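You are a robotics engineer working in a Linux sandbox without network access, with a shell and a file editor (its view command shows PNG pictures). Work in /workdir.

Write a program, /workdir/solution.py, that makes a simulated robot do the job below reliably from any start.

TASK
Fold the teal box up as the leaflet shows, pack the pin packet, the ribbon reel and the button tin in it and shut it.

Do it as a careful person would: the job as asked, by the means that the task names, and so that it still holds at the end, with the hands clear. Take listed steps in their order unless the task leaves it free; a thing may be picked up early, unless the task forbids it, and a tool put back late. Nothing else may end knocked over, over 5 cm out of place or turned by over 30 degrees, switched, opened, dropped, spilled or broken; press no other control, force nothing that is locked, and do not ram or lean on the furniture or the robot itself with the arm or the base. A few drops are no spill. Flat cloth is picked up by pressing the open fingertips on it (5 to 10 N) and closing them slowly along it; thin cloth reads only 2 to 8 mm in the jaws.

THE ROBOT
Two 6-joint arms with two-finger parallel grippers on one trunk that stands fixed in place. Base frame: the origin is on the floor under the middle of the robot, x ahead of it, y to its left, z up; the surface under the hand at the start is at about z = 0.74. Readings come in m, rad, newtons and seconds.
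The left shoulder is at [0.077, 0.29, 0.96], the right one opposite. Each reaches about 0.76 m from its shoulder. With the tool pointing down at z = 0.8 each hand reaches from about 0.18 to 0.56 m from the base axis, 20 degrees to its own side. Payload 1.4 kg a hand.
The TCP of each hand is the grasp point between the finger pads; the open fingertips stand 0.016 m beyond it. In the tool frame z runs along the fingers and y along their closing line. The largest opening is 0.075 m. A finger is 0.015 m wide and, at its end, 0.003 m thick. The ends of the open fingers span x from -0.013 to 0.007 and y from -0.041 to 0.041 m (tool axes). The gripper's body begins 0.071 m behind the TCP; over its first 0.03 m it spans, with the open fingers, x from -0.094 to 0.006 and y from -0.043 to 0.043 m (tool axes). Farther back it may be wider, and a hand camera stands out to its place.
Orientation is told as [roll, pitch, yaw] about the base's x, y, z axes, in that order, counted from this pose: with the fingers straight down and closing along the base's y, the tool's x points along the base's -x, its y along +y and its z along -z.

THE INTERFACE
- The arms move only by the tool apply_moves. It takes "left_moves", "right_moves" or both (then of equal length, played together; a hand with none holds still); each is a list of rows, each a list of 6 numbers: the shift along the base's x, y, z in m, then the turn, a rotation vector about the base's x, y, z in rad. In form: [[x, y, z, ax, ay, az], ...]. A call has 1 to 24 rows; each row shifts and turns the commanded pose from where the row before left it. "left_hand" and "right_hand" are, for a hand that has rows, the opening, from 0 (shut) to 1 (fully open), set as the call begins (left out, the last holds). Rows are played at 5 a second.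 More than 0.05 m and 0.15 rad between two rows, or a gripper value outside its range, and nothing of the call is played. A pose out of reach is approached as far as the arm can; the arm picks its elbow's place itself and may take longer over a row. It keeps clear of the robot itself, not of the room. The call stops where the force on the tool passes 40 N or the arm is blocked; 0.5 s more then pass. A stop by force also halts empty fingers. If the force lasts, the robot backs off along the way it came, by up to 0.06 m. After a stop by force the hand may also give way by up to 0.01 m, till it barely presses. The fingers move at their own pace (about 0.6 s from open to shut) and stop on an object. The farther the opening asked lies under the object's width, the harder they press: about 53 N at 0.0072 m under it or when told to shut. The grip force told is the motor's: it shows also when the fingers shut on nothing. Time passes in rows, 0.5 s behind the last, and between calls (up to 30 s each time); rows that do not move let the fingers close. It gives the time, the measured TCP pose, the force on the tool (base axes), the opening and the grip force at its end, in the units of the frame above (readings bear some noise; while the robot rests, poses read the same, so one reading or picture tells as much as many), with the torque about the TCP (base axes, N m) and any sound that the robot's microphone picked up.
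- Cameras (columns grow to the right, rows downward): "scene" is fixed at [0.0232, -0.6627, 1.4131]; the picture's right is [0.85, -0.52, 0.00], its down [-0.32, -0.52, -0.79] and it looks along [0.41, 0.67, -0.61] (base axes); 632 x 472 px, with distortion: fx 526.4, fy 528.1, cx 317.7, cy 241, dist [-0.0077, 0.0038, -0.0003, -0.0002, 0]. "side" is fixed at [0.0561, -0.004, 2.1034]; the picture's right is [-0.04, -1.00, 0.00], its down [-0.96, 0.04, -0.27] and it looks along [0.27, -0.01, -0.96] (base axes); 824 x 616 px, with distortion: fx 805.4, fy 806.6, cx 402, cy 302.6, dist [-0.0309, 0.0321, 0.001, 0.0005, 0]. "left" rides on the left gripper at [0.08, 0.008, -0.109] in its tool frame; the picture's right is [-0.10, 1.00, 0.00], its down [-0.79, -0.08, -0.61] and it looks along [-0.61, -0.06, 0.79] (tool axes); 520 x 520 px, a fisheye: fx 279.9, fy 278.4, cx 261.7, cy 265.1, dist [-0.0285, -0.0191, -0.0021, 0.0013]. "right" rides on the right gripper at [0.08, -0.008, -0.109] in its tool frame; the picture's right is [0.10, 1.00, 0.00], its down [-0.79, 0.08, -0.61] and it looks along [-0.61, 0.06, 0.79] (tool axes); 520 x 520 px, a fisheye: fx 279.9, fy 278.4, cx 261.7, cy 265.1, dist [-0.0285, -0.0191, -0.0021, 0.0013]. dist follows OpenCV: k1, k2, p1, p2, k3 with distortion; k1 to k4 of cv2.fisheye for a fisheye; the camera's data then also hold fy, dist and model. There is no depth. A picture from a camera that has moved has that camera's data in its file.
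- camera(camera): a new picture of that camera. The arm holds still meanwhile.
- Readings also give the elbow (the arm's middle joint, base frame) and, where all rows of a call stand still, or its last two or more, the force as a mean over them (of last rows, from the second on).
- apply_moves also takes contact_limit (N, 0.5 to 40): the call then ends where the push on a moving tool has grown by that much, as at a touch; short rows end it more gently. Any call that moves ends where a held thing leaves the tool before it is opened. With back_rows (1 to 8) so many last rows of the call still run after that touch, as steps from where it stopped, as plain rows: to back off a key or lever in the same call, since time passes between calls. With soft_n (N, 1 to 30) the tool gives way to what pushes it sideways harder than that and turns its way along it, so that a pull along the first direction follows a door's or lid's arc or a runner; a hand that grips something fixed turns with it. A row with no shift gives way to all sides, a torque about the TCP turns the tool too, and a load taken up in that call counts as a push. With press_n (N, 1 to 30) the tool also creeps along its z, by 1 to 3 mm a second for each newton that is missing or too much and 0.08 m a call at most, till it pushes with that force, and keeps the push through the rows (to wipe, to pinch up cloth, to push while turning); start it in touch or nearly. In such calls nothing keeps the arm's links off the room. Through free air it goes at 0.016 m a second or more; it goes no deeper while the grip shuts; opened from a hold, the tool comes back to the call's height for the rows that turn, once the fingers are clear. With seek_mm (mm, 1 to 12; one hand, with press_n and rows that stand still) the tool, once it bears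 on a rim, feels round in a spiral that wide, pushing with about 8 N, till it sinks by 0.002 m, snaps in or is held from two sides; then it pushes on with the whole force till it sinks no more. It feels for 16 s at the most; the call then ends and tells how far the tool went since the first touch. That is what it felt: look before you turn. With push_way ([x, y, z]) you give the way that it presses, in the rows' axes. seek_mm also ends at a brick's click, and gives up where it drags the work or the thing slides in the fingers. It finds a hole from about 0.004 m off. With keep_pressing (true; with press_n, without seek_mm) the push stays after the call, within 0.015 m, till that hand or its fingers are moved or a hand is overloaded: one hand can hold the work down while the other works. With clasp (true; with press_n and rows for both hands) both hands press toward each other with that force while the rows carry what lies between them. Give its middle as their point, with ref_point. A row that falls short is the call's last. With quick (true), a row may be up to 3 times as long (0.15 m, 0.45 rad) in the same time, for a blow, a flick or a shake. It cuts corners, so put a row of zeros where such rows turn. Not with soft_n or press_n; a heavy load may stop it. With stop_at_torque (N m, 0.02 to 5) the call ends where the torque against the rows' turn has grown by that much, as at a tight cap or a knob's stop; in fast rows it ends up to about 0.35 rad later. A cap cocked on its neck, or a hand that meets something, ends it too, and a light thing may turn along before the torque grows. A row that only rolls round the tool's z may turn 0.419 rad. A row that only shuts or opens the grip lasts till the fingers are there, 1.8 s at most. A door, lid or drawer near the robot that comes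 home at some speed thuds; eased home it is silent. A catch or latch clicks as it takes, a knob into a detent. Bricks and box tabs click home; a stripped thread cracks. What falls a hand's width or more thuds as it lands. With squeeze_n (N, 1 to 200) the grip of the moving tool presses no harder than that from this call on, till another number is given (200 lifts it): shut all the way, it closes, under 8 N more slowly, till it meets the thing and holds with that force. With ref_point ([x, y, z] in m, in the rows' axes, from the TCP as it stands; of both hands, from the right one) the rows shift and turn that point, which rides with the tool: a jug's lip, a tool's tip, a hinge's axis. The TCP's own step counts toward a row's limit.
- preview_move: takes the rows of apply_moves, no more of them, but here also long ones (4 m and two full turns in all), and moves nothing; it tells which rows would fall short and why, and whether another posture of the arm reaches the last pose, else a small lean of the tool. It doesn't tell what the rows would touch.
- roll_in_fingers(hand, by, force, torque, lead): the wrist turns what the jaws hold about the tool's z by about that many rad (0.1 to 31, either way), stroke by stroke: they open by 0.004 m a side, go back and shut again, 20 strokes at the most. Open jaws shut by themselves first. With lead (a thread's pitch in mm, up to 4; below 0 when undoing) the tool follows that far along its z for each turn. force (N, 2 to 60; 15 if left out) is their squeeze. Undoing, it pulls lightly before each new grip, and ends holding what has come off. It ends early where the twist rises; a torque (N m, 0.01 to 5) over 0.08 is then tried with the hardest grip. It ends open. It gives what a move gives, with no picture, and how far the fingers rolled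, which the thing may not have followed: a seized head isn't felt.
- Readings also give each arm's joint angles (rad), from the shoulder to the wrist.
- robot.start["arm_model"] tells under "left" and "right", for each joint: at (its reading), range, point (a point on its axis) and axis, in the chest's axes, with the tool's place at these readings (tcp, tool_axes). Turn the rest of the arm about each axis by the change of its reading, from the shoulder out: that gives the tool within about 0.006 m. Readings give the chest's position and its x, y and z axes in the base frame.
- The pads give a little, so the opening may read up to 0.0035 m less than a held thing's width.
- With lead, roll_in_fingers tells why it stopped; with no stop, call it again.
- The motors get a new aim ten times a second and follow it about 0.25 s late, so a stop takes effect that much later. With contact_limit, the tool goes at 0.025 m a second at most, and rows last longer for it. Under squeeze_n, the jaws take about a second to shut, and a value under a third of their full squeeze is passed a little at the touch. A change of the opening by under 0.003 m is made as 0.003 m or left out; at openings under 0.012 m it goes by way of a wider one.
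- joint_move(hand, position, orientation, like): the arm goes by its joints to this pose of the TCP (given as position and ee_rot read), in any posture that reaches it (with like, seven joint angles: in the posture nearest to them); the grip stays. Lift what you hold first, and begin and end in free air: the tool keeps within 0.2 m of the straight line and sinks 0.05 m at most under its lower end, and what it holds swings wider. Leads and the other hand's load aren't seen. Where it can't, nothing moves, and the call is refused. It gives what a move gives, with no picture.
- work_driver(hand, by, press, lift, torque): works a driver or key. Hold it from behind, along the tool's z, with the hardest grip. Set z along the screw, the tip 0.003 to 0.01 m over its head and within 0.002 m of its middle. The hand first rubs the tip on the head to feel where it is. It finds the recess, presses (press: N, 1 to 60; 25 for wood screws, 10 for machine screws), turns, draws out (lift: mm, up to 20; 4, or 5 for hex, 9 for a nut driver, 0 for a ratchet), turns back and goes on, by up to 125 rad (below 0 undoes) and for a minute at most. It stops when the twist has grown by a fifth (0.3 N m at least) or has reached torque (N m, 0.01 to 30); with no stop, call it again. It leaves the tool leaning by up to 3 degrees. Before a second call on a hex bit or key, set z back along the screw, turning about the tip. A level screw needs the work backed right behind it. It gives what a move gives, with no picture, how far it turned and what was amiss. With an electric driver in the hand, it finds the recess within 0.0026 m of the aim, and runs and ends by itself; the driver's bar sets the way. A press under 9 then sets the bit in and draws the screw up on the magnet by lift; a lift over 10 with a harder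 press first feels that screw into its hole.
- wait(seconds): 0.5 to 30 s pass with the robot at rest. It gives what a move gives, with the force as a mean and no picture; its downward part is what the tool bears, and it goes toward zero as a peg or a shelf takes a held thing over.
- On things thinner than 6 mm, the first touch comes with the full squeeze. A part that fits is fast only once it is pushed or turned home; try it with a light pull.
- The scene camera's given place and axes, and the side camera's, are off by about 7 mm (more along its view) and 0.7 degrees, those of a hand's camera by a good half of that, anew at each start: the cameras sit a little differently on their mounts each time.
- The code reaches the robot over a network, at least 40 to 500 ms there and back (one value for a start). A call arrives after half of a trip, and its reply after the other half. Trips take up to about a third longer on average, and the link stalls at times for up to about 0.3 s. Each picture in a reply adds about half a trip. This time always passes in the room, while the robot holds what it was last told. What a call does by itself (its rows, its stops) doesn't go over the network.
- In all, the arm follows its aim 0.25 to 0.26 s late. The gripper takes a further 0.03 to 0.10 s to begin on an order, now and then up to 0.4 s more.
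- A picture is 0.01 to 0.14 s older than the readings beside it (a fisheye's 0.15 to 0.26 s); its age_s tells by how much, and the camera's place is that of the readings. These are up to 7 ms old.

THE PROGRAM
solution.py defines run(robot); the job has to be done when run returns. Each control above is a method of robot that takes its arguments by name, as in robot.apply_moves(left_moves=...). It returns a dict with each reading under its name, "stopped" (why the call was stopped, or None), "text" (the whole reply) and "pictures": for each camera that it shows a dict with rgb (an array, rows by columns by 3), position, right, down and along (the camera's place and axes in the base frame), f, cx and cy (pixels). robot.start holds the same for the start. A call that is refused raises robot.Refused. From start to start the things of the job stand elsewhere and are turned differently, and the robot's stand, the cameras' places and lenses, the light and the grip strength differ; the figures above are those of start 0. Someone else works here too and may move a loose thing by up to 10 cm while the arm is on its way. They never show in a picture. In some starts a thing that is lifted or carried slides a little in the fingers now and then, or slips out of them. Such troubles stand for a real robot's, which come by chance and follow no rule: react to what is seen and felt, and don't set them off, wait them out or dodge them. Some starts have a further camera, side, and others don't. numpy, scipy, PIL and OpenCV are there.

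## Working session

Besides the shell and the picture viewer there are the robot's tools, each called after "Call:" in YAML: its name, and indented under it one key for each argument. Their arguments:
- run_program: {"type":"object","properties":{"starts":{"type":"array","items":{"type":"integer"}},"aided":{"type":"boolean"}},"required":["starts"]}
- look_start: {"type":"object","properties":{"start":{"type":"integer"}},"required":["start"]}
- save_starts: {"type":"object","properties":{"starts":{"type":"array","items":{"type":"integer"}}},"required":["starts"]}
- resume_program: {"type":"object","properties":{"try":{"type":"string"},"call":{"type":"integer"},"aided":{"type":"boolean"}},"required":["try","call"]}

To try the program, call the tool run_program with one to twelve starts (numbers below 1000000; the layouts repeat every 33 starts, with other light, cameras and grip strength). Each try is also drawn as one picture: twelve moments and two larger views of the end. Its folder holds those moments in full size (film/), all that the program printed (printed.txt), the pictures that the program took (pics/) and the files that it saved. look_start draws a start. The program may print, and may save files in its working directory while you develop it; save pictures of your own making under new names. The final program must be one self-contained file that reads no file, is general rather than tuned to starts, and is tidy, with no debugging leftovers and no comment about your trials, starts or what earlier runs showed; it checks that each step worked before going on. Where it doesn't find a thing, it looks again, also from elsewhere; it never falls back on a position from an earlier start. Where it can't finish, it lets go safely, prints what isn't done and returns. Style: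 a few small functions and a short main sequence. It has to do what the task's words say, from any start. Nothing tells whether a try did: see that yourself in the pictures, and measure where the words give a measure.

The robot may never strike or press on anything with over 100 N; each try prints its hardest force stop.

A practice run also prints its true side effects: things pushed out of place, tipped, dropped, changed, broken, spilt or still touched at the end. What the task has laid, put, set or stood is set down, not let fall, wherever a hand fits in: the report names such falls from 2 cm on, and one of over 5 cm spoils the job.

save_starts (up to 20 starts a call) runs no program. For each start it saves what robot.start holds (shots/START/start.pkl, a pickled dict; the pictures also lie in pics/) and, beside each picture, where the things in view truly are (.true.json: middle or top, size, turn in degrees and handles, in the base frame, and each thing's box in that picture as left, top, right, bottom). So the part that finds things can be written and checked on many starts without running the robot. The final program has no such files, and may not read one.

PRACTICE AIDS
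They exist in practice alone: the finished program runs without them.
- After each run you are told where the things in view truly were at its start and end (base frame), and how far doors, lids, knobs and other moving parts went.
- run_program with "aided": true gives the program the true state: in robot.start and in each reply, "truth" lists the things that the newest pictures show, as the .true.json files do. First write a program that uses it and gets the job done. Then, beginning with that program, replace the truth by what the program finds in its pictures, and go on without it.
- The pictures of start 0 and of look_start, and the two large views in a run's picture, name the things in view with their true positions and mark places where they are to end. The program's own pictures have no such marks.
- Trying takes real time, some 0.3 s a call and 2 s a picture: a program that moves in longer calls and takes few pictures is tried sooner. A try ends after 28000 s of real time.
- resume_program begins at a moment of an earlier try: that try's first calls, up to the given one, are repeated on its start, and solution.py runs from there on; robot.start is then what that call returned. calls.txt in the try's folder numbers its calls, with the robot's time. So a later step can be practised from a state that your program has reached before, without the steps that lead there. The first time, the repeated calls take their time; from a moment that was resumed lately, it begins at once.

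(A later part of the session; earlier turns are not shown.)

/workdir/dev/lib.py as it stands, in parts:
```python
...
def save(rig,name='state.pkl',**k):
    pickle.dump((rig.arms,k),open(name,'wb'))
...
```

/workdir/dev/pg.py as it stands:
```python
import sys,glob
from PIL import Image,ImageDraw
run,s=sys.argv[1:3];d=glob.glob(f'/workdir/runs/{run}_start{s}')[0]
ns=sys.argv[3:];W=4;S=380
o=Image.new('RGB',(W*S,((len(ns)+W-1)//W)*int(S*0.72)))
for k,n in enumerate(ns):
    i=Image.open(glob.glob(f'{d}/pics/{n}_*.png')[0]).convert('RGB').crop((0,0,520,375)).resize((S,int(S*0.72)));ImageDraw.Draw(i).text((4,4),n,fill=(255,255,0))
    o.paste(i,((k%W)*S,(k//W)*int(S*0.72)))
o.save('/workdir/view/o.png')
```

```bash
cd /workdir; cp solution.py old/solution_098.py; cp -r src old/src_098; ls runs/098_start249 runs/098_start249/film; for s in $(seq 243 254); do echo -n "$s: "; grep -c "Not done" runs/098_start$s/printed.txt; done; grep -n -i "left the tool\|thud" runs/098_start*/calls.txt | cut -c1-260 | head; python3 -c "
from PIL import Image
print(Image.open('runs/098_start249/film.png').size)"
```

```text
runs/098_start249:
calls.txt
film
film.png
pics
printed.txt
solution.py

runs/098_start249/film:
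00_0s.png
01_41s.png
02_94s.png
03_146s.png
04_206s.png
05_316s.png
06_439s.png
07_702s.png
08_826s.png
09_967s.png
10_1196s.png
11_1378s.png
243: 0
244: 0
245: 0
246: 0
247: 0
248: 0
249: 0
250: 0
251: 0
252: 0
253: 0
254: 0
(1280, 1000)
```

View /workdir/runs/098_start249/film.png

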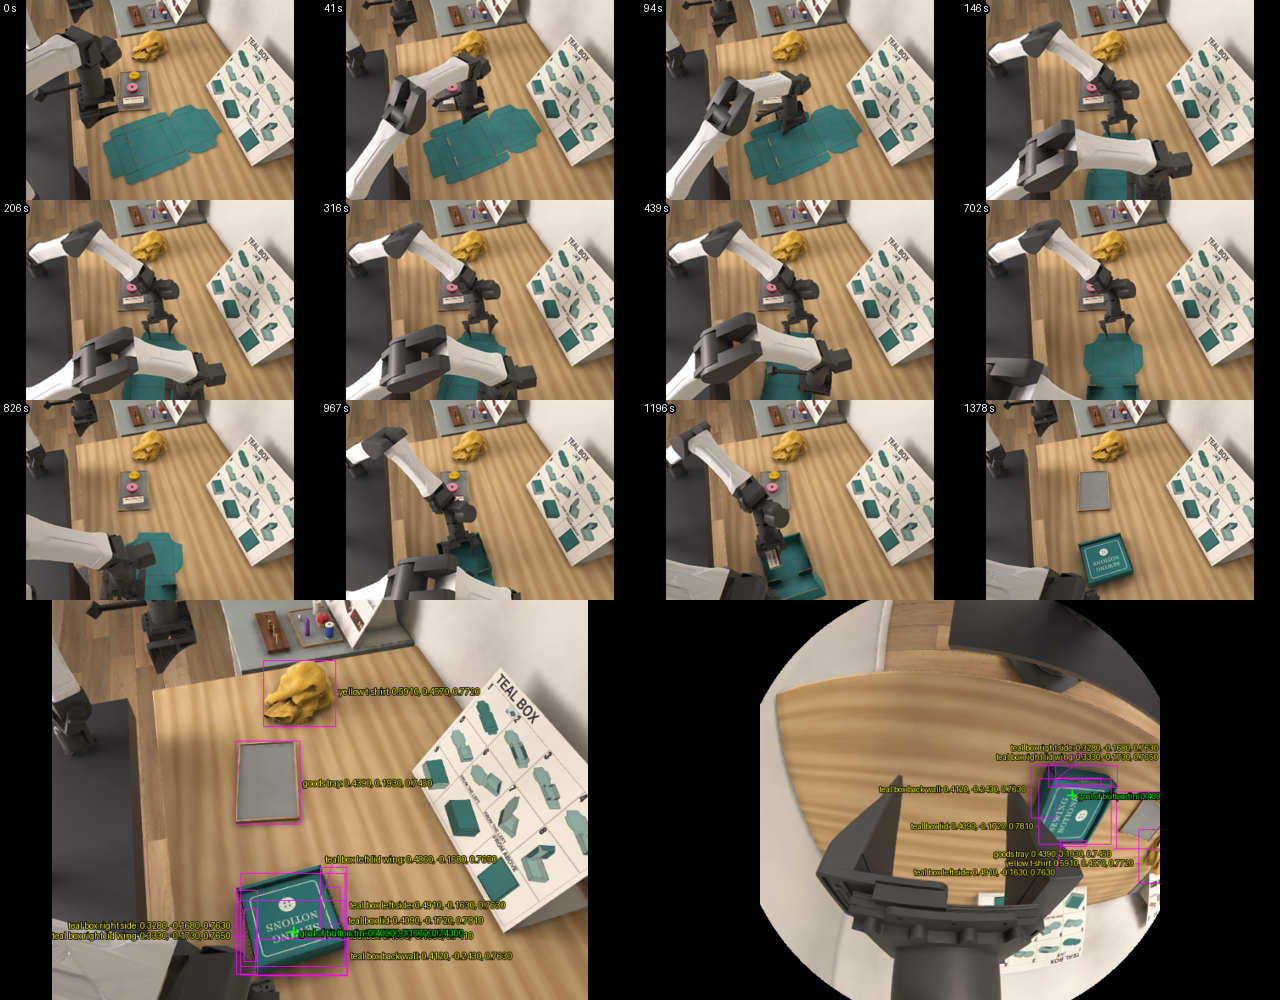

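```bash
cd /workdir; python3 - <<'E'
from PIL import Image, ImageDraw
import glob
W,H=420,314
sheet=Image.new('RGB',(W*4,H*3))
for i,s in enumerate(range(243,255)):
    f=sorted(glob.glob(f'runs/098_start{s}/film/11_*'))[0]
    im=Image.open(f).convert('RGB').resize((W,H)); ImageDraw.Draw(im).text((4,4),str(s),fill='red')
    sheet.paste(im,(i%4*W,i//4*H))
sheet.save('view/ends098.png')
E
head -5 runs/098_start249/calls.txt | cut -c1-200; tail -230 runs/098_start249/calls.txt | head -170 | grep -n -i "stop\|left the" | cut -c1-200; ls runs/098_start249/pics | tail -45 | tr '\n' ' '; cat runs/098_start249/printed.txt | cut -c1-200
```

```text
1 2.8 s apply_moves
2 3.8 s apply_moves
3 4.8 s apply_moves
4 7.1 s apply_moves
5 8.2 s apply_moves
614_right.png 625_right.json 625_right.png 634_right.json 634_right.png 647_right.json 647_right.png 650_right.json 650_right.png 659_right.json 659_right.png 665_right.json 665_right.png 672_right.json 672_right.png 683_left.json 683_left.png 692_left.json 692_left.png 697_left.json 697_left.png 707_left.json 707_left.png 716_left.json 716_left.png 723_left.json 723_left.png 735_left.json 735_left.png 742_left.json 742_left.png 748_left.json 748_left.png 760_left.json 760_left.png 766_left.json 766_left.png 769_left.json 769_left.png 774_right.json 774_right.png 778_right.json 778_right.png 800_right.json 800_right.png trying again: the outer finger has missed the edge
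trying again: the outer finger has missed the edge
trying again: the outer finger has missed the edge
trying again: the outer finger has missed the edge
trying again: the right side does not stay folded
trying again: the right hand has no room for a step
trying again: a move was cut short: stopped in row 5 (left hand): the held thing left the tool; the commanded pose is now the measured one
```

View /workdir/view/ends098.png

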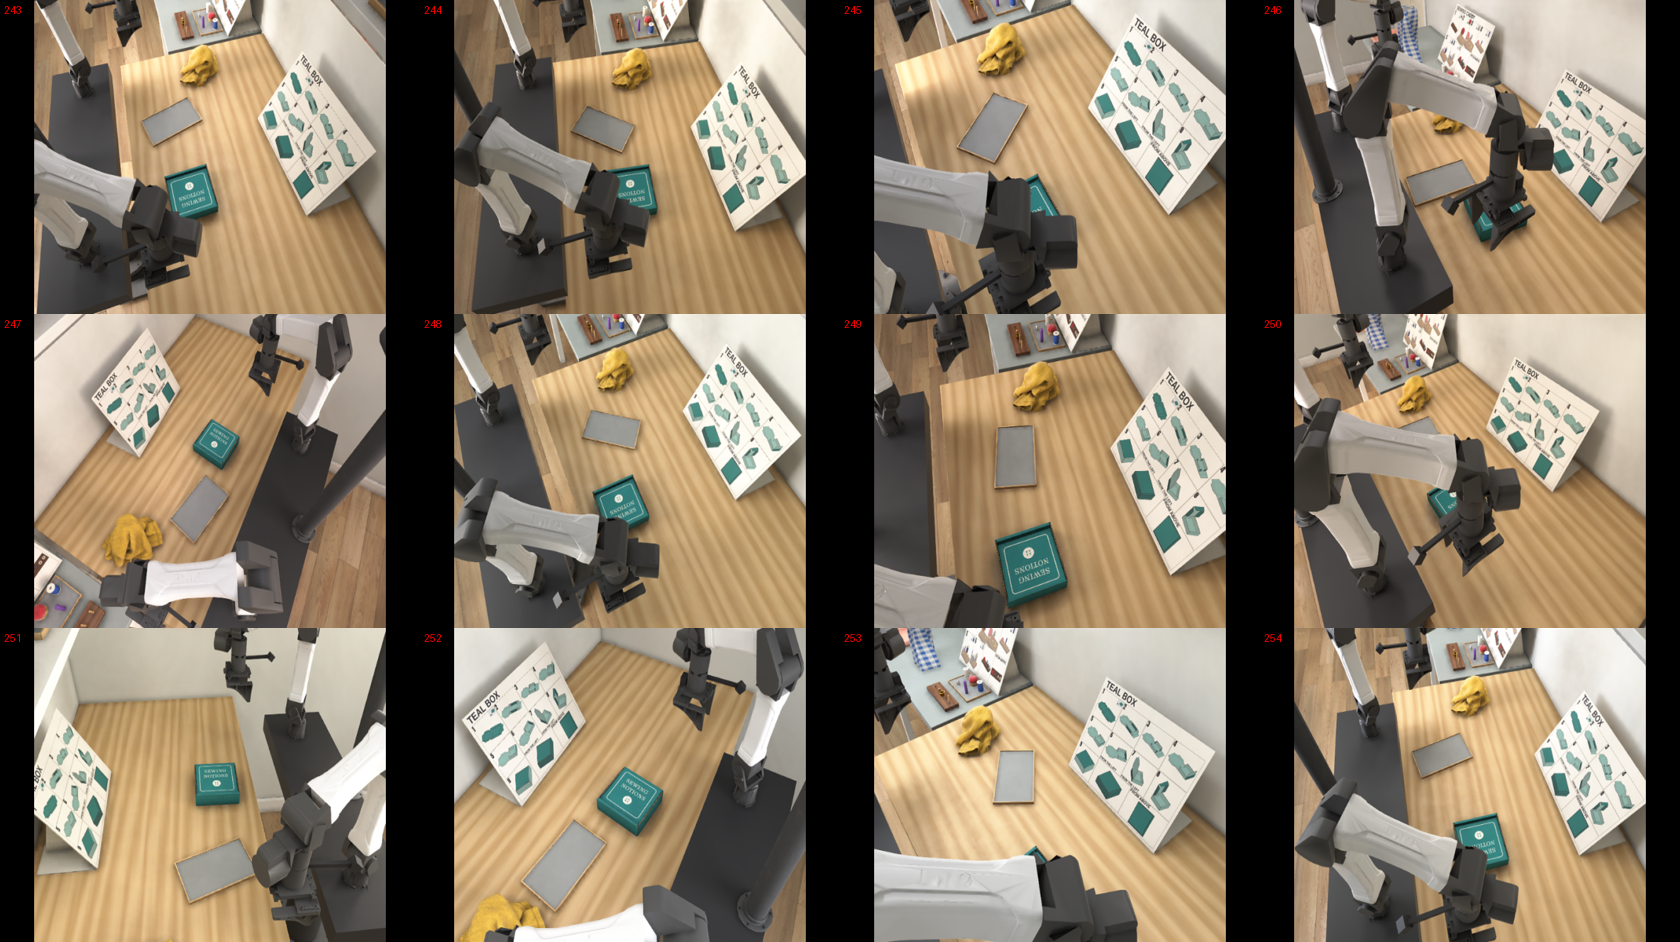

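```bash
cd /workdir; python3 dev/pg.py 098 249 683 692 697 707 716 723 735 742 748 760 766 769 2>&1 | tail -2; python3 - <<'E'
from PIL import Image, ImageDraw
ns=[683,692,697,707,716,723,735,742,748,760,766,769]
sheet=Image.new('RGB',(400*4,400*3))
for i,n in enumerate(ns):
    im=Image.open(f'/workdir/runs/098_start249/pics/{n}_left.png').convert('RGB').resize((400,400)); ImageDraw.Draw(im).text((4,4),str(n),fill='red')
    sheet.paste(im,(i%4*400,i//4*400))
sheet.save('/workdir/view/slip249.png')
E
cmp solution.py runs/098_start249/solution.py && echo same; grep -n -i "open(\|truth\|debug\|pickle\|start [0-9]\|TODO" solution.py; grep -n "print(" solution.py; wc -l solution.py
```

```text
same
1039:        print("trying again:", trouble)
1891:            print("Not done:", ", ".join(list(STEPS)[index:]))
1894 solution.py
```

View /workdir/view/slip249.png

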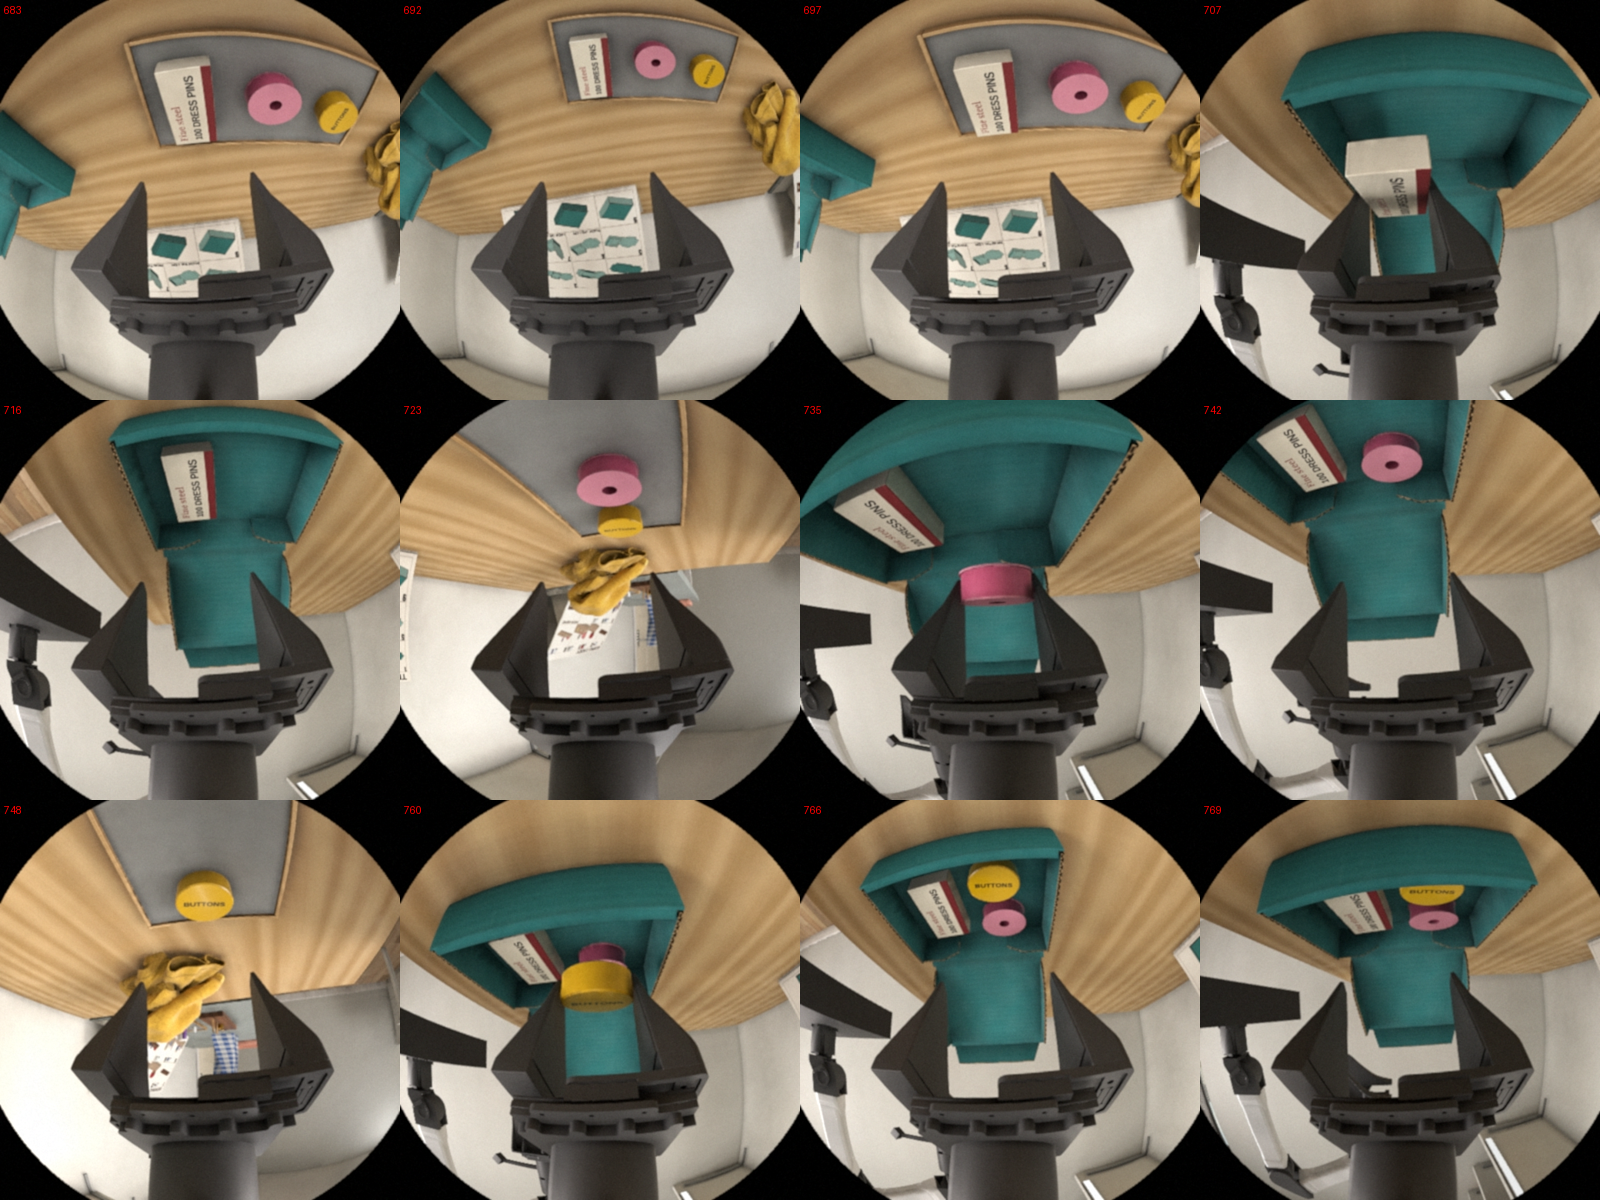

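Call:
run_program:
  starts: [255,256,257,258,262,264,270,271,272,273,274,275]
  aided: false

```text
start 255: the program ran to its end; ended at 1084 s after 585 calls; force stops 0; side effects: none; picture: runs/099_start255/film.png
truly, at the start (base frame, m): teal box middle [0.421, -0.031, 0.741], turned -115.0 degrees; pin packet middle [0.479, 0.328, 0.756], turned 10.0 degrees; teal box inside top [0.423, -0.032, 0.743], turned -115.0 degrees; ribbon reel middle [0.494, 0.254, 0.756], turned -173.0 degrees; button tin middle [0.495, 0.178, 0.756], turned -1.0 degrees; teal box right front ear middle [0.287, -0.083, 0.741], turned to -0.0 degrees (shut 90.0, open 0.0); teal box wall top middle [0.309, 0.02, 0.741], turned to -0.0 degrees (shut 90.0, open 0.0); teal box inner wall middle [0.287, 0.03, 0.741], turned to 0.0 degrees (shut 90.0, open 0.0); teal box front wall middle [0.332, 0.01, 0.741], turned to -0.0 degrees (shut 90.0, open 0.0); teal box right side middle [0.378, -0.125, 0.741], turned to 0.0 degrees (shut 90.0, open 0.0); teal box left front ear middle [0.373, 0.104, 0.741], turned to -0.0 degrees (shut 90.0, open 0.0); goods tray middle [0.489, 0.254, 0.745], turned 7.0 degrees; teal box right back ear middle [0.467, -0.166, 0.741], turned to 0.0 degrees (shut 90.0, open 0.0); teal box left side middle [0.464, 0.062, 0.741], turned to 0.0 degrees (shut 90.0, open 0.0); teal box back wall middle [0.51, -0.072, 0.741], turned to -0.0 degrees (shut 90.0, open 0.0); teal box left back ear middle [0.553, 0.021, 0.741], turned to 0.0 degrees (shut 90.0, open 0.0)
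truly, at the end (base frame, m): teal box middle [0.401, -0.176, 0.741], turned -180.0 degrees; pin packet middle [0.363, -0.185, 0.753], turned -89.0 degrees; teal box inside top [0.401, -0.178, 0.743], turned -180.0 degrees; ribbon reel middle [0.432, -0.219, 0.753], turned 19.0 degrees; button tin middle [0.427, -0.147, 0.753], turned -152.0 degrees; teal box right back ear middle [0.344, -0.25, 0.763], turned to 89.6 degrees (shut 90.0, open 0.0); teal box back wall middle [0.401, -0.254, 0.763], turned to 87.3 degrees (shut 90.0, open 0.0); teal box right lid wing middle [0.323, -0.182, 0.765], turned to 89.5 degrees (shut 90.0, open 0.0); teal box right side middle [0.319, -0.177, 0.763], turned to 89.7 degrees (shut 90.0, open 0.0); teal box lid middle [0.401, -0.183, 0.781], turned to 95.4 degrees (shut 90.0, open 0.0); teal box left back ear middle [0.458, -0.249, 0.763], turned to 89.4 degrees (shut 90.0, open 0.0); yellow t-shirt middle [0.541, 0.507, 0.772], its own corners (two of the hem, then the upper outer ends) [[0.537, 0.586, 0.741], [0.545, 0.514, 0.741], [0.443, 0.458, 0.741], [0.618, 0.562, 0.741]], the middle of its top edge [0.518, 0.423, 0.745], 20% lying open; goods tray middle [0.489, 0.254, 0.745], turned 7.0 degrees; teal box left lid wing middle [0.478, -0.18, 0.765], turned to 89.6 degrees (shut 90.0, open 0.0); teal box left side middle [0.482, -0.175, 0.763], turned to 89.7 degrees (shut 90.0, open 0.0); teal box wall top middle [0.4, -0.102, 0.785], turned to 79.8 degrees (shut 90.0, open 0.0)
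truly, parts that move: teal box right front ear turns from 90 (shut) to 0 (open) degrees: -0 at the start, -6.2 to 151.6 on the way, 89.5 at the end; teal box wall top turns from 90 (shut) to 0 (open) degrees: -0 at the start, -0 to 90.9 on the way, 79.8 at the end; teal box inner wall turns from 90 (shut) to 0 (open) degrees: 0 at the start, -0.1 to 108.7 on the way, 99.1 at the end; teal box front wall turns from 90 (shut) to 0 (open) degrees: -0 at the start, -0.1 to 90.8 on the way, 89.4 at the end; teal box right side turns from 90 (shut) to 0 (open) degrees: 0 at the start, 0 to 137.3 on the way, 89.7 at the end; teal box left front ear turns from 90 (shut) to 0 (open) degrees: -0 at the start, -18.4 to 156.3 on the way, 89.6 at the end; teal box right back ear turns from 90 (shut) to 0 (open) degrees: 0 at the start, -6.1 to 147.7 on the way, 89.6 at the end; teal box left side turns from 90 (shut) to 0 (open) degrees: 0 at the start, 0 to 142.5 on the way, 89.7 at the end

start 256: the program ran to its end; ended at 1277 s after 615 calls; force stops 2, the hardest at 40 N; side effects: none; picture: runs/099_start256/film.png
truly, at the start (base frame, m): teal box middle [0.494, -0.261, 0.741], turned -172.0 degrees; pin packet middle [0.715, -0.06, 0.756], turned -169.0 degrees; teal box inside top [0.494, -0.263, 0.743], turned -172.0 degrees; ribbon reel middle [0.699, 0.014, 0.756], turned 8.0 degrees; button tin middle [0.697, 0.09, 0.756], turned -180.0 degrees; teal box right front ear middle [0.378, -0.177, 0.741], turned to -0.0 degrees (shut 90.0, open 0.0); teal box right side middle [0.392, -0.276, 0.741], turned to 0.0 degrees (shut 90.0, open 0.0); teal box wall top middle [0.476, -0.139, 0.741], turned to -0.0 degrees (shut 90.0, open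 0.0); teal box front wall middle [0.48, -0.164, 0.741], turned to -0.0 degrees (shut 90.0, open 0.0); teal box inner wall middle [0.473, -0.115, 0.741], turned to 0.0 degrees (shut 90.0, open 0.0); teal box right back ear middle [0.407, -0.373, 0.741], turned to 0.0 degrees (shut 90.0, open 0.0); teal box back wall middle [0.508, -0.358, 0.741], turned to -0.0 degrees (shut 90.0, open 0.0); yellow t-shirt middle [0.691, 0.307, 0.772], its own corners (two of the hem, then the upper outer ends) [[0.687, 0.386, 0.741], [0.695, 0.314, 0.741], [0.593, 0.258, 0.741], [0.768, 0.362, 0.741]], the middle of its top edge [0.668, 0.223, 0.745], 20% lying open; teal box left front ear middle [0.581, -0.147, 0.741], turned to -0.0 degrees (shut 90.0, open 0.0); sewing caddy middle [0.677, 0.64, 0.767], turned -90.0 degrees; teal box left side middle [0.596, -0.246, 0.741], turned to 0.0 degrees (shut 90.0, open 0.0)
truly, at the end (base frame, m): teal box middle [0.408, -0.176, 0.741], turned 177.0 degrees; pin packet middle [0.365, -0.199, 0.753], turned -93.0 degrees; teal box inside top [0.408, -0.178, 0.743], turned 177.0 degrees; ribbon reel middle [0.436, -0.206, 0.753], turned -54.0 degrees; button tin middle [0.443, -0.156, 0.753], turned 126.0 degrees; teal box right back ear middle [0.347, -0.247, 0.763], turned to 89.3 degrees (shut 90.0, open 0.0); teal box back wall middle [0.404, -0.254, 0.763], turned to 87.3 degrees (shut 90.0, open 0.0); teal box right lid wing middle [0.332, -0.177, 0.765], turned to 94.5 degrees (shut 90.0, open 0.0); teal box right side middle [0.327, -0.172, 0.763], turned to 89.8 degrees (shut 90.0, open 0.0); teal box left back ear middle [0.462, -0.253, 0.763], turned to 89.4 degrees (shut 90.0, open 0.0); teal box lid middle [0.408, -0.183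, 0.781], turned to 95.4 degrees (shut 90.0, open 0.0); teal box left lid wing middle [0.485, -0.185, 0.765], turned to 89.7 degrees (shut 90.0, open 0.0); teal box left side middle [0.49, -0.181, 0.763], turned to 89.7 degrees (shut 90.0, open 0.0); teal box right front ear middle [0.358, -0.1, 0.763], turned to 89.5 degrees (shut 90.0, open 0.0); teal box wall top middle [0.412, -0.103, 0.785], turned to 80.6 degrees (shut 90.0, open 0.0); teal box lid flap middle [0.412, -0.111, 0.761], turned to 84.2 degrees (shut 90.0, open 0.0)
truly, parts that move: teal box right front ear turns from 90 (shut) to 0 (open) degrees: -0 at the start, -11.4 to 150.1 on the way, 89.5 at the end; teal box right side turns from 90 (shut) to 0 (open) degrees: 0 at the start, 0 to 141.6 on the way, 89.8 at the end; teal box wall top turns from 90 (shut) to 0 (open) degrees: -0 at the start, -0 to 84.5 on the way, 80.6 at the end; teal box front wall turns from 90 (shut) to 0 (open) degrees: -0 at the start, -0.1 to 90.8 on the way, 89.4 at the end; teal box inner wall turns from 90 (shut) to 0 (open) degrees: 0 at the start, 0 to 115.2 on the way, 98.3 at the end; teal box right back ear turns from 90 (shut) to 0 (open) degrees: 0 at the start, -11.7 to 145.3 on the way, 89.3 at the end; teal box back wall turns from 90 (shut) to 0 (open) degrees: -0 at the start, -2 to 90.6 on the way, 87.3 at the end; teal box left front ear turns from 90 (shut) to 0 (open) degrees: -0 at the start, -29.9 to 156 on the way, 89.5 at the end
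trying again: a move was cut short: stopped in row 18 (right hand): the force on the tool passed its limit at 40 N (the readings are from after the stop); the commanded pose is now the measured one
trying again: a move was cut short: stopped in row 1 (left hand): the force on the tool passed its limit at 40 N (the readings are from after the stop); the commanded pose is now the measured one

start 257: the program ran to its end; ended at 1087 s after 555 calls; force stops 0; side effects: none; picture: runs/099_start257/film.png
truly, at the start (base frame, m): teal box middle [0.429, -0.182, 0.741], turned -87.0 degrees; pin packet middle [0.438, 0.128, 0.756], turned -87.0 degrees; teal box inside top [0.431, -0.182, 0.743], turned -87.0 degrees; ribbon reel middle [0.363, 0.122, 0.756], turned 90.0 degrees; button tin middle [0.287, 0.131, 0.756], turned -98.0 degrees; teal box left front ear middle [0.323, -0.085, 0.741], turned to -0.0 degrees (shut 90.0, open 0.0); teal box wall top middle [0.306, -0.189, 0.741], turned to -0.0 degrees (shut 90.0, open 0.0); teal box front wall middle [0.331, -0.188, 0.741], turned to -0.0 degrees (shut 90.0, open 0.0); teal box inner wall middle [0.282, -0.191, 0.741], turned to 0.0 degrees (shut 90.0, open 0.0); goods tray middle [0.363, 0.127, 0.745], turned -90.0 degrees; teal box left side middle [0.423, -0.079, 0.741], turned to 0.0 degrees (shut 90.0, open 0.0); teal box right front ear middle [0.335, -0.291, 0.741], turned to -0.0 degrees (shut 90.0, open 0.0); teal box right side middle [0.435, -0.285, 0.741], turned to 0.0 degrees (shut 90.0, open 0.0); teal box left back ear middle [0.521, -0.074, 0.741], turned to 0.0 degrees (shut 90.0, open 0.0); teal box back wall middle [0.527, -0.177, 0.741], turned to -0.0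 degrees (shut 90.0, open 0.0); teal box right back ear middle [0.533, -0.28, 0.741], turned to 0.0 degrees (shut 90.0, open 0.0)
truly, at the end (base frame, m): teal box middle [0.39, -0.177, 0.741], turned -180.0 degrees; pin packet middle [0.356, -0.182, 0.753], turned -90.0 degrees; teal box inside top [0.39, -0.178, 0.743], turned -180.0 degrees; ribbon reel middle [0.422, -0.215, 0.753], turned -106.0 degrees; button tin middle [0.418, -0.152, 0.753], turned 85.0 degrees; teal box right back ear middle [0.333, -0.25, 0.763], turned to 89.6 degrees (shut 90.0, open 0.0); teal box back wall middle [0.39, -0.254, 0.763], turned to 87.3 degrees (shut 90.0, open 0.0); teal box right lid wing middle [0.315, -0.182, 0.765], turned to 97.8 degrees (shut 90.0, open 0.0); teal box right side middle [0.308, -0.177, 0.763], turned to 89.7 degrees (shut 90.0, open 0.0); teal box left back ear middle [0.447, -0.25, 0.763], turned to 89.3 degrees (shut 90.0, open 0.0); teal box lid middle [0.39, -0.184, 0.781], turned to 95.3 degrees (shut 90.0, open 0.0); goods tray middle [0.363, 0.128, 0.745], turned -90.0 degrees; yellow t-shirt middle [0.591, 0.407, 0.772], its own corners (two of the hem, then the upper outer ends) [[0.587, 0.486, 0.741], [0.595, 0.414, 0.741], [0.493, 0.358, 0.741], [0.668, 0.462, 0.741]], the middle of its top edge [0.568, 0.323, 0.745], 20% lying open; teal box left lid wing middle [0.467, -0.182, 0.765], turned to 89.8 degrees (shut 90.0, open 0.0); teal box right front ear middle [0.335, -0.103, 0.763], turned to 89.6 degrees (shut 90.0, open 0.0); teal box left side middle [0.471, -0.177, 0.763], turned to 89.7 degrees (shut 90.0, open 0.0)
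truly, parts that move: teal box left front ear turns from 90 (shut) to 0 (open) degrees: -0 at the start, -29.9 to 155.8 on the way, 89.6 at the end; teal box wall top turns from 90 (shut) to 0 (open) degrees: -0 at the start, -0 to 84 on the way, 78.8 at the end; teal box front wall turns from 90 (shut) to 0 (open) degrees: -0 at the start, -0.1 to 90.8 on the way, 89.4 at the end; teal box inner wall turns from 90 (shut) to 0 (open) degrees: 0 at the start, 0 to 111.5 on the way, 100.1 at the end; teal box left side turns from 90 (shut) to 0 (open) degrees: 0 at the start, 0 to 148.5 on the way, 89.7 at the end; teal box right front ear turns from 90 (shut) to 0 (open) degrees: -0 at the start, -5 to 153.9 on the way, 89.6 at the end; teal box right side turns from 90 (shut) to 0 (open) degrees: 0 at the start, 0 to 136.8 on the way, 89.7 at the end; teal box left back ear turns from 90 (shut) to 0 (open) degrees: 0 at the start, -30 to 155.7 on the way, 89.3 at the end

start 258: the program ran to its end; ended at 1201 s after 615 calls; force stops 0; side effects: none; picture: runs/099_start258/film.png
truly, at the start (base frame, m): teal box middle [0.443, -0.191, 0.741], turned 180.0 degrees; pin packet middle [0.505, 0.2, 0.756], turned 40.0 degrees; teal box inside top [0.443, -0.193, 0.743], turned 180.0 degrees; ribbon reel middle [0.554, 0.143, 0.756], turned -143.0 degrees; button tin middle [0.593, 0.077, 0.756], turned 29.0 degrees; teal box right side middle [0.34, -0.19, 0.741], turned to 0.0 degrees (shut 90.0, open 0.0); teal box right front ear middle [0.341, -0.09, 0.741], turned to -0.0 degrees (shut 90.0, open 0.0); teal box right back ear middle [0.34, -0.288, 0.741], turned to 0.0 degrees (shut 90.0, open 0.0); yellow t-shirt middle [0.591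, 0.407, 0.772], its own corners (two of the hem, then the upper outer ends) [[0.587, 0.486, 0.741], [0.595, 0.414, 0.741], [0.493, 0.358, 0.741], [0.668, 0.462, 0.741]], the middle of its top edge [0.568, 0.323, 0.745], 20% lying open; teal box front wall middle [0.444, -0.093, 0.741], turned to -0.0 degrees (shut 90.0, open 0.0); teal box wall top middle [0.444, -0.068, 0.741], turned to -0.0 degrees (shut 90.0, open 0.0); teal box back wall middle [0.442, -0.289, 0.741], turned to -0.0 degrees (shut 90.0, open 0.0); teal box inner wall middle [0.444, -0.043, 0.741], turned to 0.0 degrees (shut 90.0, open 0.0); teal box right lid wing middle [0.349, -0.384, 0.741], turned to 0.0 degrees (shut 90.0, open 0.0); teal box left side middle [0.546, -0.192, 0.741], turned to 0.0 degrees (shut 90.0, open 0.0); teal box lid middle [0.442, -0.382, 0.741], turned to 0.0 degrees (shut 90.0, open 0.0)
truly, at the end (base frame, m): teal box middle [0.392, -0.169, 0.741], turned -180.0 degrees; pin packet middle [0.357, -0.176, 0.753], turned -90.0 degrees; teal box inside top [0.392, -0.171, 0.743], turned -180.0 degrees; ribbon reel middle [0.422, -0.206, 0.753], turned 96.0 degrees; button tin middle [0.415, -0.134, 0.753], turned -53.0 degrees; teal box right back ear middle [0.335, -0.243, 0.763], turned to 89.6 degrees (shut 90.0, open 0.0); teal box back wall middle [0.393, -0.247, 0.763], turned to 87.3 degrees (shut 90.0, open 0.0); teal box right lid wing middle [0.316, -0.175, 0.765], turned to 94.2 degrees (shut 90.0, open 0.0); teal box right side middle [0.31, -0.17, 0.763], turned to 89.7 degrees (shut 90.0, open 0.0); teal box left back ear middle [0.45, -0.242, 0.763], turned to 89.6 degrees (shut 90.0, open 0.0); teal box lid middle [0.392, -0.176, 0.781], turned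 to 95.4 degrees (shut 90.0, open 0.0); teal box left lid wing middle [0.469, -0.173, 0.765], turned to 89.4 degrees (shut 90.0, open 0.0); teal box left side middle [0.474, -0.168, 0.763], turned to 89.7 degrees (shut 90.0, open 0.0); teal box right front ear middle [0.337, -0.096, 0.763], turned to 89.6 degrees (shut 90.0, open 0.0); yellow t-shirt middle [0.591, 0.407, 0.772], its own corners (two of the hem, then the upper outer ends) [[0.587, 0.486, 0.741], [0.595, 0.414, 0.741], [0.493, 0.358, 0.741], [0.668, 0.462, 0.741]], the middle of its top edge [0.568, 0.323, 0.745], 20% lying open; teal box wall top middle [0.391, -0.095, 0.785], turned to 79.1 degrees (shut 90.0, open 0.0)
truly, parts that move: teal box right side turns from 90 (shut) to 0 (open) degrees: 0 at the start, 0 to 139.8 on the way, 89.7 at the end; teal box right front ear turns from 90 (shut) to 0 (open) degrees: -0 at the start, -7.4 to 150 on the way, 89.6 at the end; teal box right back ear turns from 90 (shut) to 0 (open) degrees: 0 at the start, -7.8 to 147.2 on the way, 89.6 at the end; teal box front wall turns from 90 (shut) to 0 (open) degrees: -0 at the start, -0.1 to 90.7 on the way, 89.4 at the end; teal box wall top turns from 90 (shut) to 0 (open) degrees: -0 at the start, -0 to 83 on the way, 79.1 at the end; teal box back wall turns from 90 (shut) to 0 (open) degrees: -0 at the start, -1.6 to 90.6 on the way, 87.3 at the end; teal box inner wall turns from 90 (shut) to 0 (open) degrees: 0 at the start, 0 to 110.1 on the way, 99.7 at the end; teal box right lid wing turns from 90 (shut) to 0 (open) degrees: 0 at the start, 0 to 158.9 on the way, 94.2 at the end

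start 262: the program ran to its end; ended at 1296 s after 629 calls; force stops 0; side effects: none; picture: runs/099_start262/film.png
truly, at the start (base frame, m): teal box middle [0.437, -0.122, 0.741], turned -164.0 degrees; pin packet middle [0.421, 0.139, 0.756], turned 124.0 degrees; teal box inside top [0.438, -0.124, 0.743], turned -164.0 degrees; ribbon reel middle [0.483, 0.182, 0.756], turned -59.0 degrees; button tin middle [0.552, 0.214, 0.756], turned 113.0 degrees; teal box right front ear middle [0.311, -0.054, 0.741], turned to -0.0 degrees (shut 90.0, open 0.0); teal box right side middle [0.338, -0.15, 0.741], turned to 0.0 degrees (shut 90.0, open 0.0); teal box front wall middle [0.411, -0.028, 0.741], turned to -0.0 degrees (shut 90.0, open 0.0); teal box wall top middle [0.404, -0.004, 0.741], turned to -0.0 degrees (shut 90.0, open 0.0); teal box inner wall middle [0.397, 0.02, 0.741], turned to 0.0 degrees (shut 90.0, open 0.0); teal box right back ear middle [0.365, -0.244, 0.741], turned to 0.0 degrees (shut 90.0, open 0.0); teal box back wall middle [0.464, -0.217, 0.741], turned to -0.0 degrees (shut 90.0, open 0.0); teal box left front ear middle [0.509, 0.002, 0.741], turned to -0.0 degrees (shut 90.0, open 0.0); teal box left side middle [0.537, -0.094, 0.741], turned to 0.0 degrees (shut 90.0, open 0.0); teal box right lid wing middle [0.4, -0.335, 0.741], turned to 0.0 degrees (shut 90.0, open 0.0); teal box left back ear middle [0.563, -0.188, 0.741], turned to 0.0 degrees (shut 90.0, open 0.0)
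truly, at the end (base frame, m): teal box middle [0.402, -0.154, 0.741], turned -178.0 degrees; pin packet middle [0.367, -0.164, 0.753], turned 93.0 degrees; teal box inside top [0.402, -0.156, 0.743], turned -178.0 degrees; ribbon reel middle [0.435, -0.184, 0.753], turned 141.0 degrees; button tin middle [0.43, -0.13, 0.753], turned -41.0 degrees; teal box right back ear middle [0.348, -0.23, 0.763], turned to 89.3 degrees (shut 90.0, open 0.0); teal box back wall middle [0.405, -0.232, 0.763], turned to 87.3 degrees (shut 90.0, open 0.0); teal box right lid wing middle [0.327, -0.162, 0.765], turned to 96.6 degrees (shut 90.0, open 0.0); teal box right side middle [0.321, -0.158, 0.763], turned to 89.7 degrees (shut 90.0, open 0.0); teal box left back ear middle [0.462, -0.226, 0.763], turned to 89.3 degrees (shut 90.0, open 0.0); teal box lid middle [0.403, -0.162, 0.781], turned to 95.4 degrees (shut 90.0, open 0.0); yellow t-shirt middle [0.541, 0.407, 0.772], its own corners (two of the hem, then the upper outer ends) [[0.537, 0.486, 0.741], [0.545, 0.414, 0.741], [0.443, 0.358, 0.741], [0.618, 0.462, 0.741]], the middle of its top edge [0.518, 0.323, 0.745], 20% lying open; teal box left lid wing middle [0.48, -0.157, 0.765], turned to 89.5 degrees (shut 90.0, open 0.0); teal box right front ear middle [0.345, -0.083, 0.763], turned to 89.6 degrees (shut 90.0, open 0.0); teal box left side middle [0.484, -0.151, 0.763], turned to 89.7 degrees (shut 90.0, open 0.0); teal box wall top middle [0.4, -0.081, 0.785], turned to 78.4 degrees (shut 90.0, open 0.0)
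truly, parts that move: teal box right front ear turns from 90 (shut) to 0 (open) degrees: -0 at the start, -8.6 to 151.6 on the way, 89.6 at the end; teal box right side turns from 90 (shut) to 0 (open) degrees: 0 at the start, 0 to 138.5 on the way, 89.7 at the end; teal box front wall turns from 90 (shut) to 0 (open) degrees: -0 at the start, -0.1 to 91 on the way, 89.5 at the end; teal box wall top turns from 90 (shut) to 0 (open) degrees: -0 at the start, -0 to 88.7 on the way, 78.4 at the end; teal box inner wall turns from 90 (shut) to 0 (open) degrees: 0 at the start, 0 to 110.8 on the way, 100.5 at the end; teal box right back ear turns from 90 (shut) to 0 (open) degrees: 0 at the start, -8.6 to 149.2 on the way, 89.3 at the end; teal box back wall turns from 90 (shut) to 0 (open) degrees: -0 at the start, -1.6 to 90.6 on the way, 87.3 at the end; teal box left front ear turns from 90 (shut) to 0 (open) degrees: -0 at the start, -16.5 to 156 on the way, 89.6 at the end
trying again: the outer finger has missed the edge

start 264: the program ran to its end; ended at 1085 s after 561 calls; force stops 0; side effects: none; picture: runs/099_start264/film.png
truly, at the start (base frame, m): teal box middle [0.394, -0.15, 0.741], turned -110.0 degrees; pin packet middle [0.333, 0.212, 0.756], turned 30.0 degrees; teal box inside top [0.395, -0.15, 0.743], turned -110.0 degrees; ribbon reel middle [0.371, 0.147, 0.756], turned -153.0 degrees; button tin middle [0.397, 0.075, 0.756], turned 19.0 degrees; teal box front wall middle [0.302, -0.115, 0.741], turned to -0.0 degrees (shut 90.0, open 0.0); goods tray middle [0.366, 0.145, 0.745], turned 27.0 degrees; teal box wall top middle [0.278, -0.107, 0.741], turned to -0.0 degrees (shut 90.0, open 0.0); teal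 box inner wall middle [0.255, -0.098, 0.741], turned to 0.0 degrees (shut 90.0, open 0.0); teal box left front ear middle [0.336, -0.018, 0.741], turned to -0.0 degrees (shut 90.0, open 0.0); teal box left side middle [0.43, -0.053, 0.741], turned to 0.0 degrees (shut 90.0, open 0.0); teal box right front ear middle [0.264, -0.211, 0.741], turned to -0.0 degrees (shut 90.0, open 0.0); teal box right side middle [0.358, -0.246, 0.741], turned to 0.0 degrees (shut 90.0, open 0.0); teal box back wall middle [0.486, -0.184, 0.741], turned to -0.0 degrees (shut 90.0, open 0.0); teal box left back ear middle [0.521, -0.087, 0.741], turned to 0.0 degrees (shut 90.0, open 0.0); teal box right back ear middle [0.449, -0.28, 0.741], turned to 0.0 degrees (shut 90.0, open 0.0)
truly, at the end (base frame, m): teal box middle [0.403, -0.173, 0.741], turned 179.0 degrees; pin packet middle [0.369, -0.19, 0.753], turned -89.0 degrees; ribbon reel middle [0.432, -0.208, 0.753], turned 36.0 degrees; button tin middle [0.432, -0.15, 0.753], turned -20.0 degrees; teal box right back ear middle [0.345, -0.245, 0.763], turned to 89.3 degrees (shut 90.0, open 0.0); teal box back wall middle [0.402, -0.251, 0.763], turned to 87.3 degrees (shut 90.0, open 0.0); teal box right lid wing middle [0.328, -0.177, 0.765], turned to 96.8 degrees (shut 90.0, open 0.0); teal box right side middle [0.321, -0.172, 0.763], turned to 89.7 degrees (shut 90.0, open 0.0); yellow t-shirt middle [0.541, 0.407, 0.772], its own corners (two of the hem, then the upper outer ends) [[0.537, 0.486, 0.741], [0.545, 0.414, 0.741], [0.443, 0.358, 0.741], [0.618, 0.462, 0.741]], the middle of its top edge [0.518, 0.323, 0.745], 20% lying open; teal box left back ear middle [0.459, -0.247, 0.763], turned to 89.5 degrees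 (shut 90.0, open 0.0); teal box lid middle [0.403, -0.18, 0.781], turned to 95.4 degrees (shut 90.0, open 0.0); goods tray middle [0.367, 0.146, 0.745], turned 27.0 degrees; teal box left lid wing middle [0.48, -0.179, 0.765], turned to 90.0 degrees (shut 90.0, open 0.0); teal box right front ear middle [0.35, -0.099, 0.763], turned to 89.5 degrees (shut 90.0, open 0.0); teal box left side middle [0.485, -0.174, 0.763], turned to 89.7 degrees (shut 90.0, open 0.0); teal box wall top middle [0.404, -0.099, 0.785], turned to 79.3 degrees (shut 90.0, open 0.0)
truly, parts that move: teal box front wall turns from 90 (shut) to 0 (open) degrees: -0 at the start, -0.1 to 90.6 on the way, 89.4 at the end; teal box wall top turns from 90 (shut) to 0 (open) degrees: -0 at the start, -0 to 84.7 on the way, 79.3 at the end; teal box inner wall turns from 90 (shut) to 0 (open) degrees: 0 at the start, 0 to 111 on the way, 99.6 at the end; teal box left front ear turns from 90 (shut) to 0 (open) degrees: -0 at the start, -27.8 to 155.7 on the way, 89.6 at the end; teal box left side turns from 90 (shut) to 0 (open) degrees: 0 at the start, 0 to 146 on the way, 89.7 at the end; teal box right front ear turns from 90 (shut) to 0 (open) degrees: -0 at the start, -10.7 to 149.3 on the way, 89.5 at the end; teal box right side turns from 90 (shut) to 0 (open) degrees: 0 at the start, 0 to 141.3 on the way, 89.7 at the end; teal box back wall turns from 90 (shut) to 0 (open) degrees: -0 at the start, -1.7 to 90.6 on the way, 87.3 at the end

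start 270: the program ran to its end; ended at 1338 s after 584 calls; force stops 0; side effects: none; picture: runs/099_start270/film.png
truly, at the start (base frame, m): teal box middle [0.363, -0.099, 0.741], turned -133.0 degrees; pin packet middle [0.464, 0.191, 0.756], turned -118.0 degrees; teal box inside top [0.365, -0.1, 0.743], turned -133.0 degrees; ribbon reel middle [0.397, 0.226, 0.756], turned 59.0 degrees; button tin middle [0.337, 0.273, 0.756], turned -129.0 degrees; goods tray middle [0.4, 0.23, 0.745], turned -121.0 degrees; teal box front wall middle [0.291, -0.032, 0.741], turned to -0.0 degrees (shut 90.0, open 0.0); teal box wall top middle [0.273, -0.015, 0.741], turned to -0.0 degrees (shut 90.0, open 0.0); teal box right front ear middle [0.22, -0.106, 0.741], turned to -0.0 degrees (shut 90.0, open 0.0); teal box inner wall middle [0.255, 0.002, 0.741], turned to 0.0 degrees (shut 90.0, open 0.0); teal box right side middle [0.293, -0.175, 0.741], turned to 0.0 degrees (shut 90.0, open 0.0); teal box left front ear middle [0.36, 0.045, 0.741], turned to -0.0 degrees (shut 90.0, open 0.0); teal box left side middle [0.434, -0.023, 0.741], turned to 0.0 degrees (shut 90.0, open 0.0); teal box back wall middle [0.435, -0.166, 0.741], turned to -0.0 degrees (shut 90.0, open 0.0); teal box right back ear middle [0.365, -0.241, 0.741], turned to 0.0 degrees (shut 90.0, open 0.0); teal box left back ear middle [0.505, -0.09, 0.741], turned to 0.0 degrees (shut 90.0, open 0.0)
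truly, at the end (base frame, m): teal box middle [0.394, -0.176, 0.741], turned 177.0 degrees; pin packet middle [0.356, -0.181, 0.753], turned 87.0 degrees; teal box inside top [0.394, -0.178, 0.743], turned 177.0 degrees; ribbon reel middle [0.422, -0.218, 0.753], turned -106.0 degrees; button tin middle [0.426, -0.152, 0.753], turned 64.0 degrees; teal box right back ear middle [0.333, -0.247, 0.763], turned to 89.3 degrees (shut 90.0, open 0.0); teal box back wall middle [0.39, -0.254, 0.763], turned to 87.3 degrees (shut 90.0, open 0.0); goods tray middle [0.4, 0.23, 0.745], turned -121.0 degrees; teal box right lid wing middle [0.319, -0.177, 0.765], turned to 96.3 degrees (shut 90.0, open 0.0); teal box right side middle [0.312, -0.172, 0.763], turned to 89.7 degrees (shut 90.0, open 0.0); teal box left back ear middle [0.447, -0.253, 0.763], turned to 89.3 degrees (shut 90.0, open 0.0); teal box lid middle [0.394, -0.183, 0.781], turned to 95.4 degrees (shut 90.0, open 0.0); yellow t-shirt middle [0.541, 0.457, 0.772], its own corners (two of the hem, then the upper outer ends) [[0.537, 0.536, 0.741], [0.545, 0.464, 0.741], [0.443, 0.408, 0.741], [0.618, 0.512, 0.741]], the middle of its top edge [0.518, 0.373, 0.745], 20% lying open; teal box left lid wing middle [0.471, -0.186, 0.765], turned to 89.4 degrees (shut 90.0, open 0.0); teal box left side middle [0.475, -0.181, 0.763], turned to 89.7 degrees (shut 90.0, open 0.0); teal box right front ear middle [0.344, -0.1, 0.763], turned to 89.5 degrees (shut 90.0, open 0.0)
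truly, parts that move: teal box front wall turns from 90 (shut) to 0 (open) degrees: -0 at the start, -0.1 to 90.8 on the way, 89.4 at the end; teal box wall top turns from 90 (shut) to 0 (open) degrees: -0 at the start, -0 to 87.5 on the way, 79.5 at the end; teal box right front ear turns from 90 (shut) to 0 (open) degrees: -0 at the start, -12.6 to 148.2 on the way, 89.5 at the end; teal box inner wall turns from 90 (shut) to 0 (open) degrees: 0 at the start, 0 to 110.9 on the way, 99.4 at the end; teal box right side turns from 90 (shut) to 0 (open) degrees: 0 at the start, 0 to 142.2 on the way, 89.7 at the end; teal box left front ear turns from 90 (shut) to 0 (open) degrees: -0 at the start, -34.8 to 156.3 on the way, 89.5 at the end; teal box left side turns from 90 (shut) to 0 (open) degrees: 0 at the start, 0 to 148.1 on the way, 89.7 at the end; teal box back wall turns from 90 (shut) to 0 (open) degrees: -0 at the start, -0.7 to 90.6 on the way, 87.3 at the end

start 271: the program ran to its end; ended at 1249 s after 615 calls; force stops 0; side effects: none; picture: runs/099_start271/film.png
truly, at the start (base frame, m): teal box middle [0.491, -0.204, 0.741], turned -110.0 degrees; pin packet middle [0.49, 0.178, 0.756], turned 88.0 degrees; teal box inside top [0.492, -0.205, 0.743], turned -110.0 degrees; ribbon reel middle [0.565, 0.177, 0.756], turned -95.0 degrees; button tin middle [0.64, 0.161, 0.756], turned 77.0 degrees; teal box inner wall middle [0.352, -0.153, 0.741], turned to 0.0 degrees (shut 90.0, open 0.0); teal box wall top middle [0.375, -0.161, 0.741], turned to -0.0 degrees (shut 90.0, open 0.0); teal box front wall middle [0.399, -0.17, 0.741], turned to -0.0 degrees (shut 90.0, open 0.0); teal box right front ear middle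 [0.361, -0.266, 0.741], turned to -0.0 degrees (shut 90.0, open 0.0); teal box left front ear middle [0.433, -0.073, 0.741], turned to -0.0 degrees (shut 90.0, open 0.0); teal box right side middle [0.455, -0.301, 0.741], turned to 0.0 degrees (shut 90.0, open 0.0); teal box left side middle [0.527, -0.107, 0.741], turned to 0.0 degrees (shut 90.0, open 0.0); yellow t-shirt middle [0.641, 0.407, 0.772], its own corners (two of the hem, then the upper outer ends) [[0.637, 0.486, 0.741], [0.645, 0.414, 0.741], [0.543, 0.358, 0.741], [0.718, 0.462, 0.741]], the middle of its top edge [0.618, 0.323, 0.745], 20% lying open; teal box back wall middle [0.583, -0.238, 0.741], turned to -0.0 degrees (shut 90.0, open 0.0); teal box right back ear middle [0.547, -0.334, 0.741], turned to 0.0 degrees (shut 90.0, open 0.0); teal box left back ear middle [0.618, -0.141, 0.741], turned to 0.0 degrees (shut 90.0, open 0.0)
truly, at the end (base frame, m): teal box middle [0.399, -0.18, 0.741], turned 178.0 degrees; pin packet middle [0.365, -0.187, 0.753], turned 88.0 degrees; teal box inside top [0.399, -0.182, 0.743], turned 178.0 degrees; ribbon reel middle [0.428, -0.225, 0.753], turned 105.0 degrees; button tin middle [0.426, -0.158, 0.753], turned -26.0 degrees; teal box right back ear middle [0.34, -0.252, 0.763], turned to 89.3 degrees (shut 90.0, open 0.0); teal box back wall middle [0.397, -0.258, 0.763], turned to 87.3 degrees (shut 90.0, open 0.0); teal box right lid wing middle [0.324, -0.183, 0.765], turned to 96.9 degrees (shut 90.0, open 0.0); teal box right side middle [0.317, -0.178, 0.763], turned to 89.7 degrees (shut 90.0, open 0.0); teal box left back ear middle [0.454, -0.255, 0.763], turned to 89.3 degrees (shut 90.0, open 0.0); teal box lid middle [0.399, -0.187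, 0.781], turned to 95.4 degrees (shut 90.0, open 0.0); teal box left lid wing middle [0.476, -0.187, 0.765], turned to 89.6 degrees (shut 90.0, open 0.0); teal box right front ear middle [0.346, -0.105, 0.763], turned to 89.5 degrees (shut 90.0, open 0.0); teal box left side middle [0.48, -0.182, 0.763], turned to 89.7 degrees (shut 90.0, open 0.0); teal box wall top middle [0.401, -0.107, 0.785], turned to 79.4 degrees (shut 90.0, open 0.0); teal box lid flap middle [0.401, -0.115, 0.761], turned to 84.2 degrees (shut 90.0, open 0.0)
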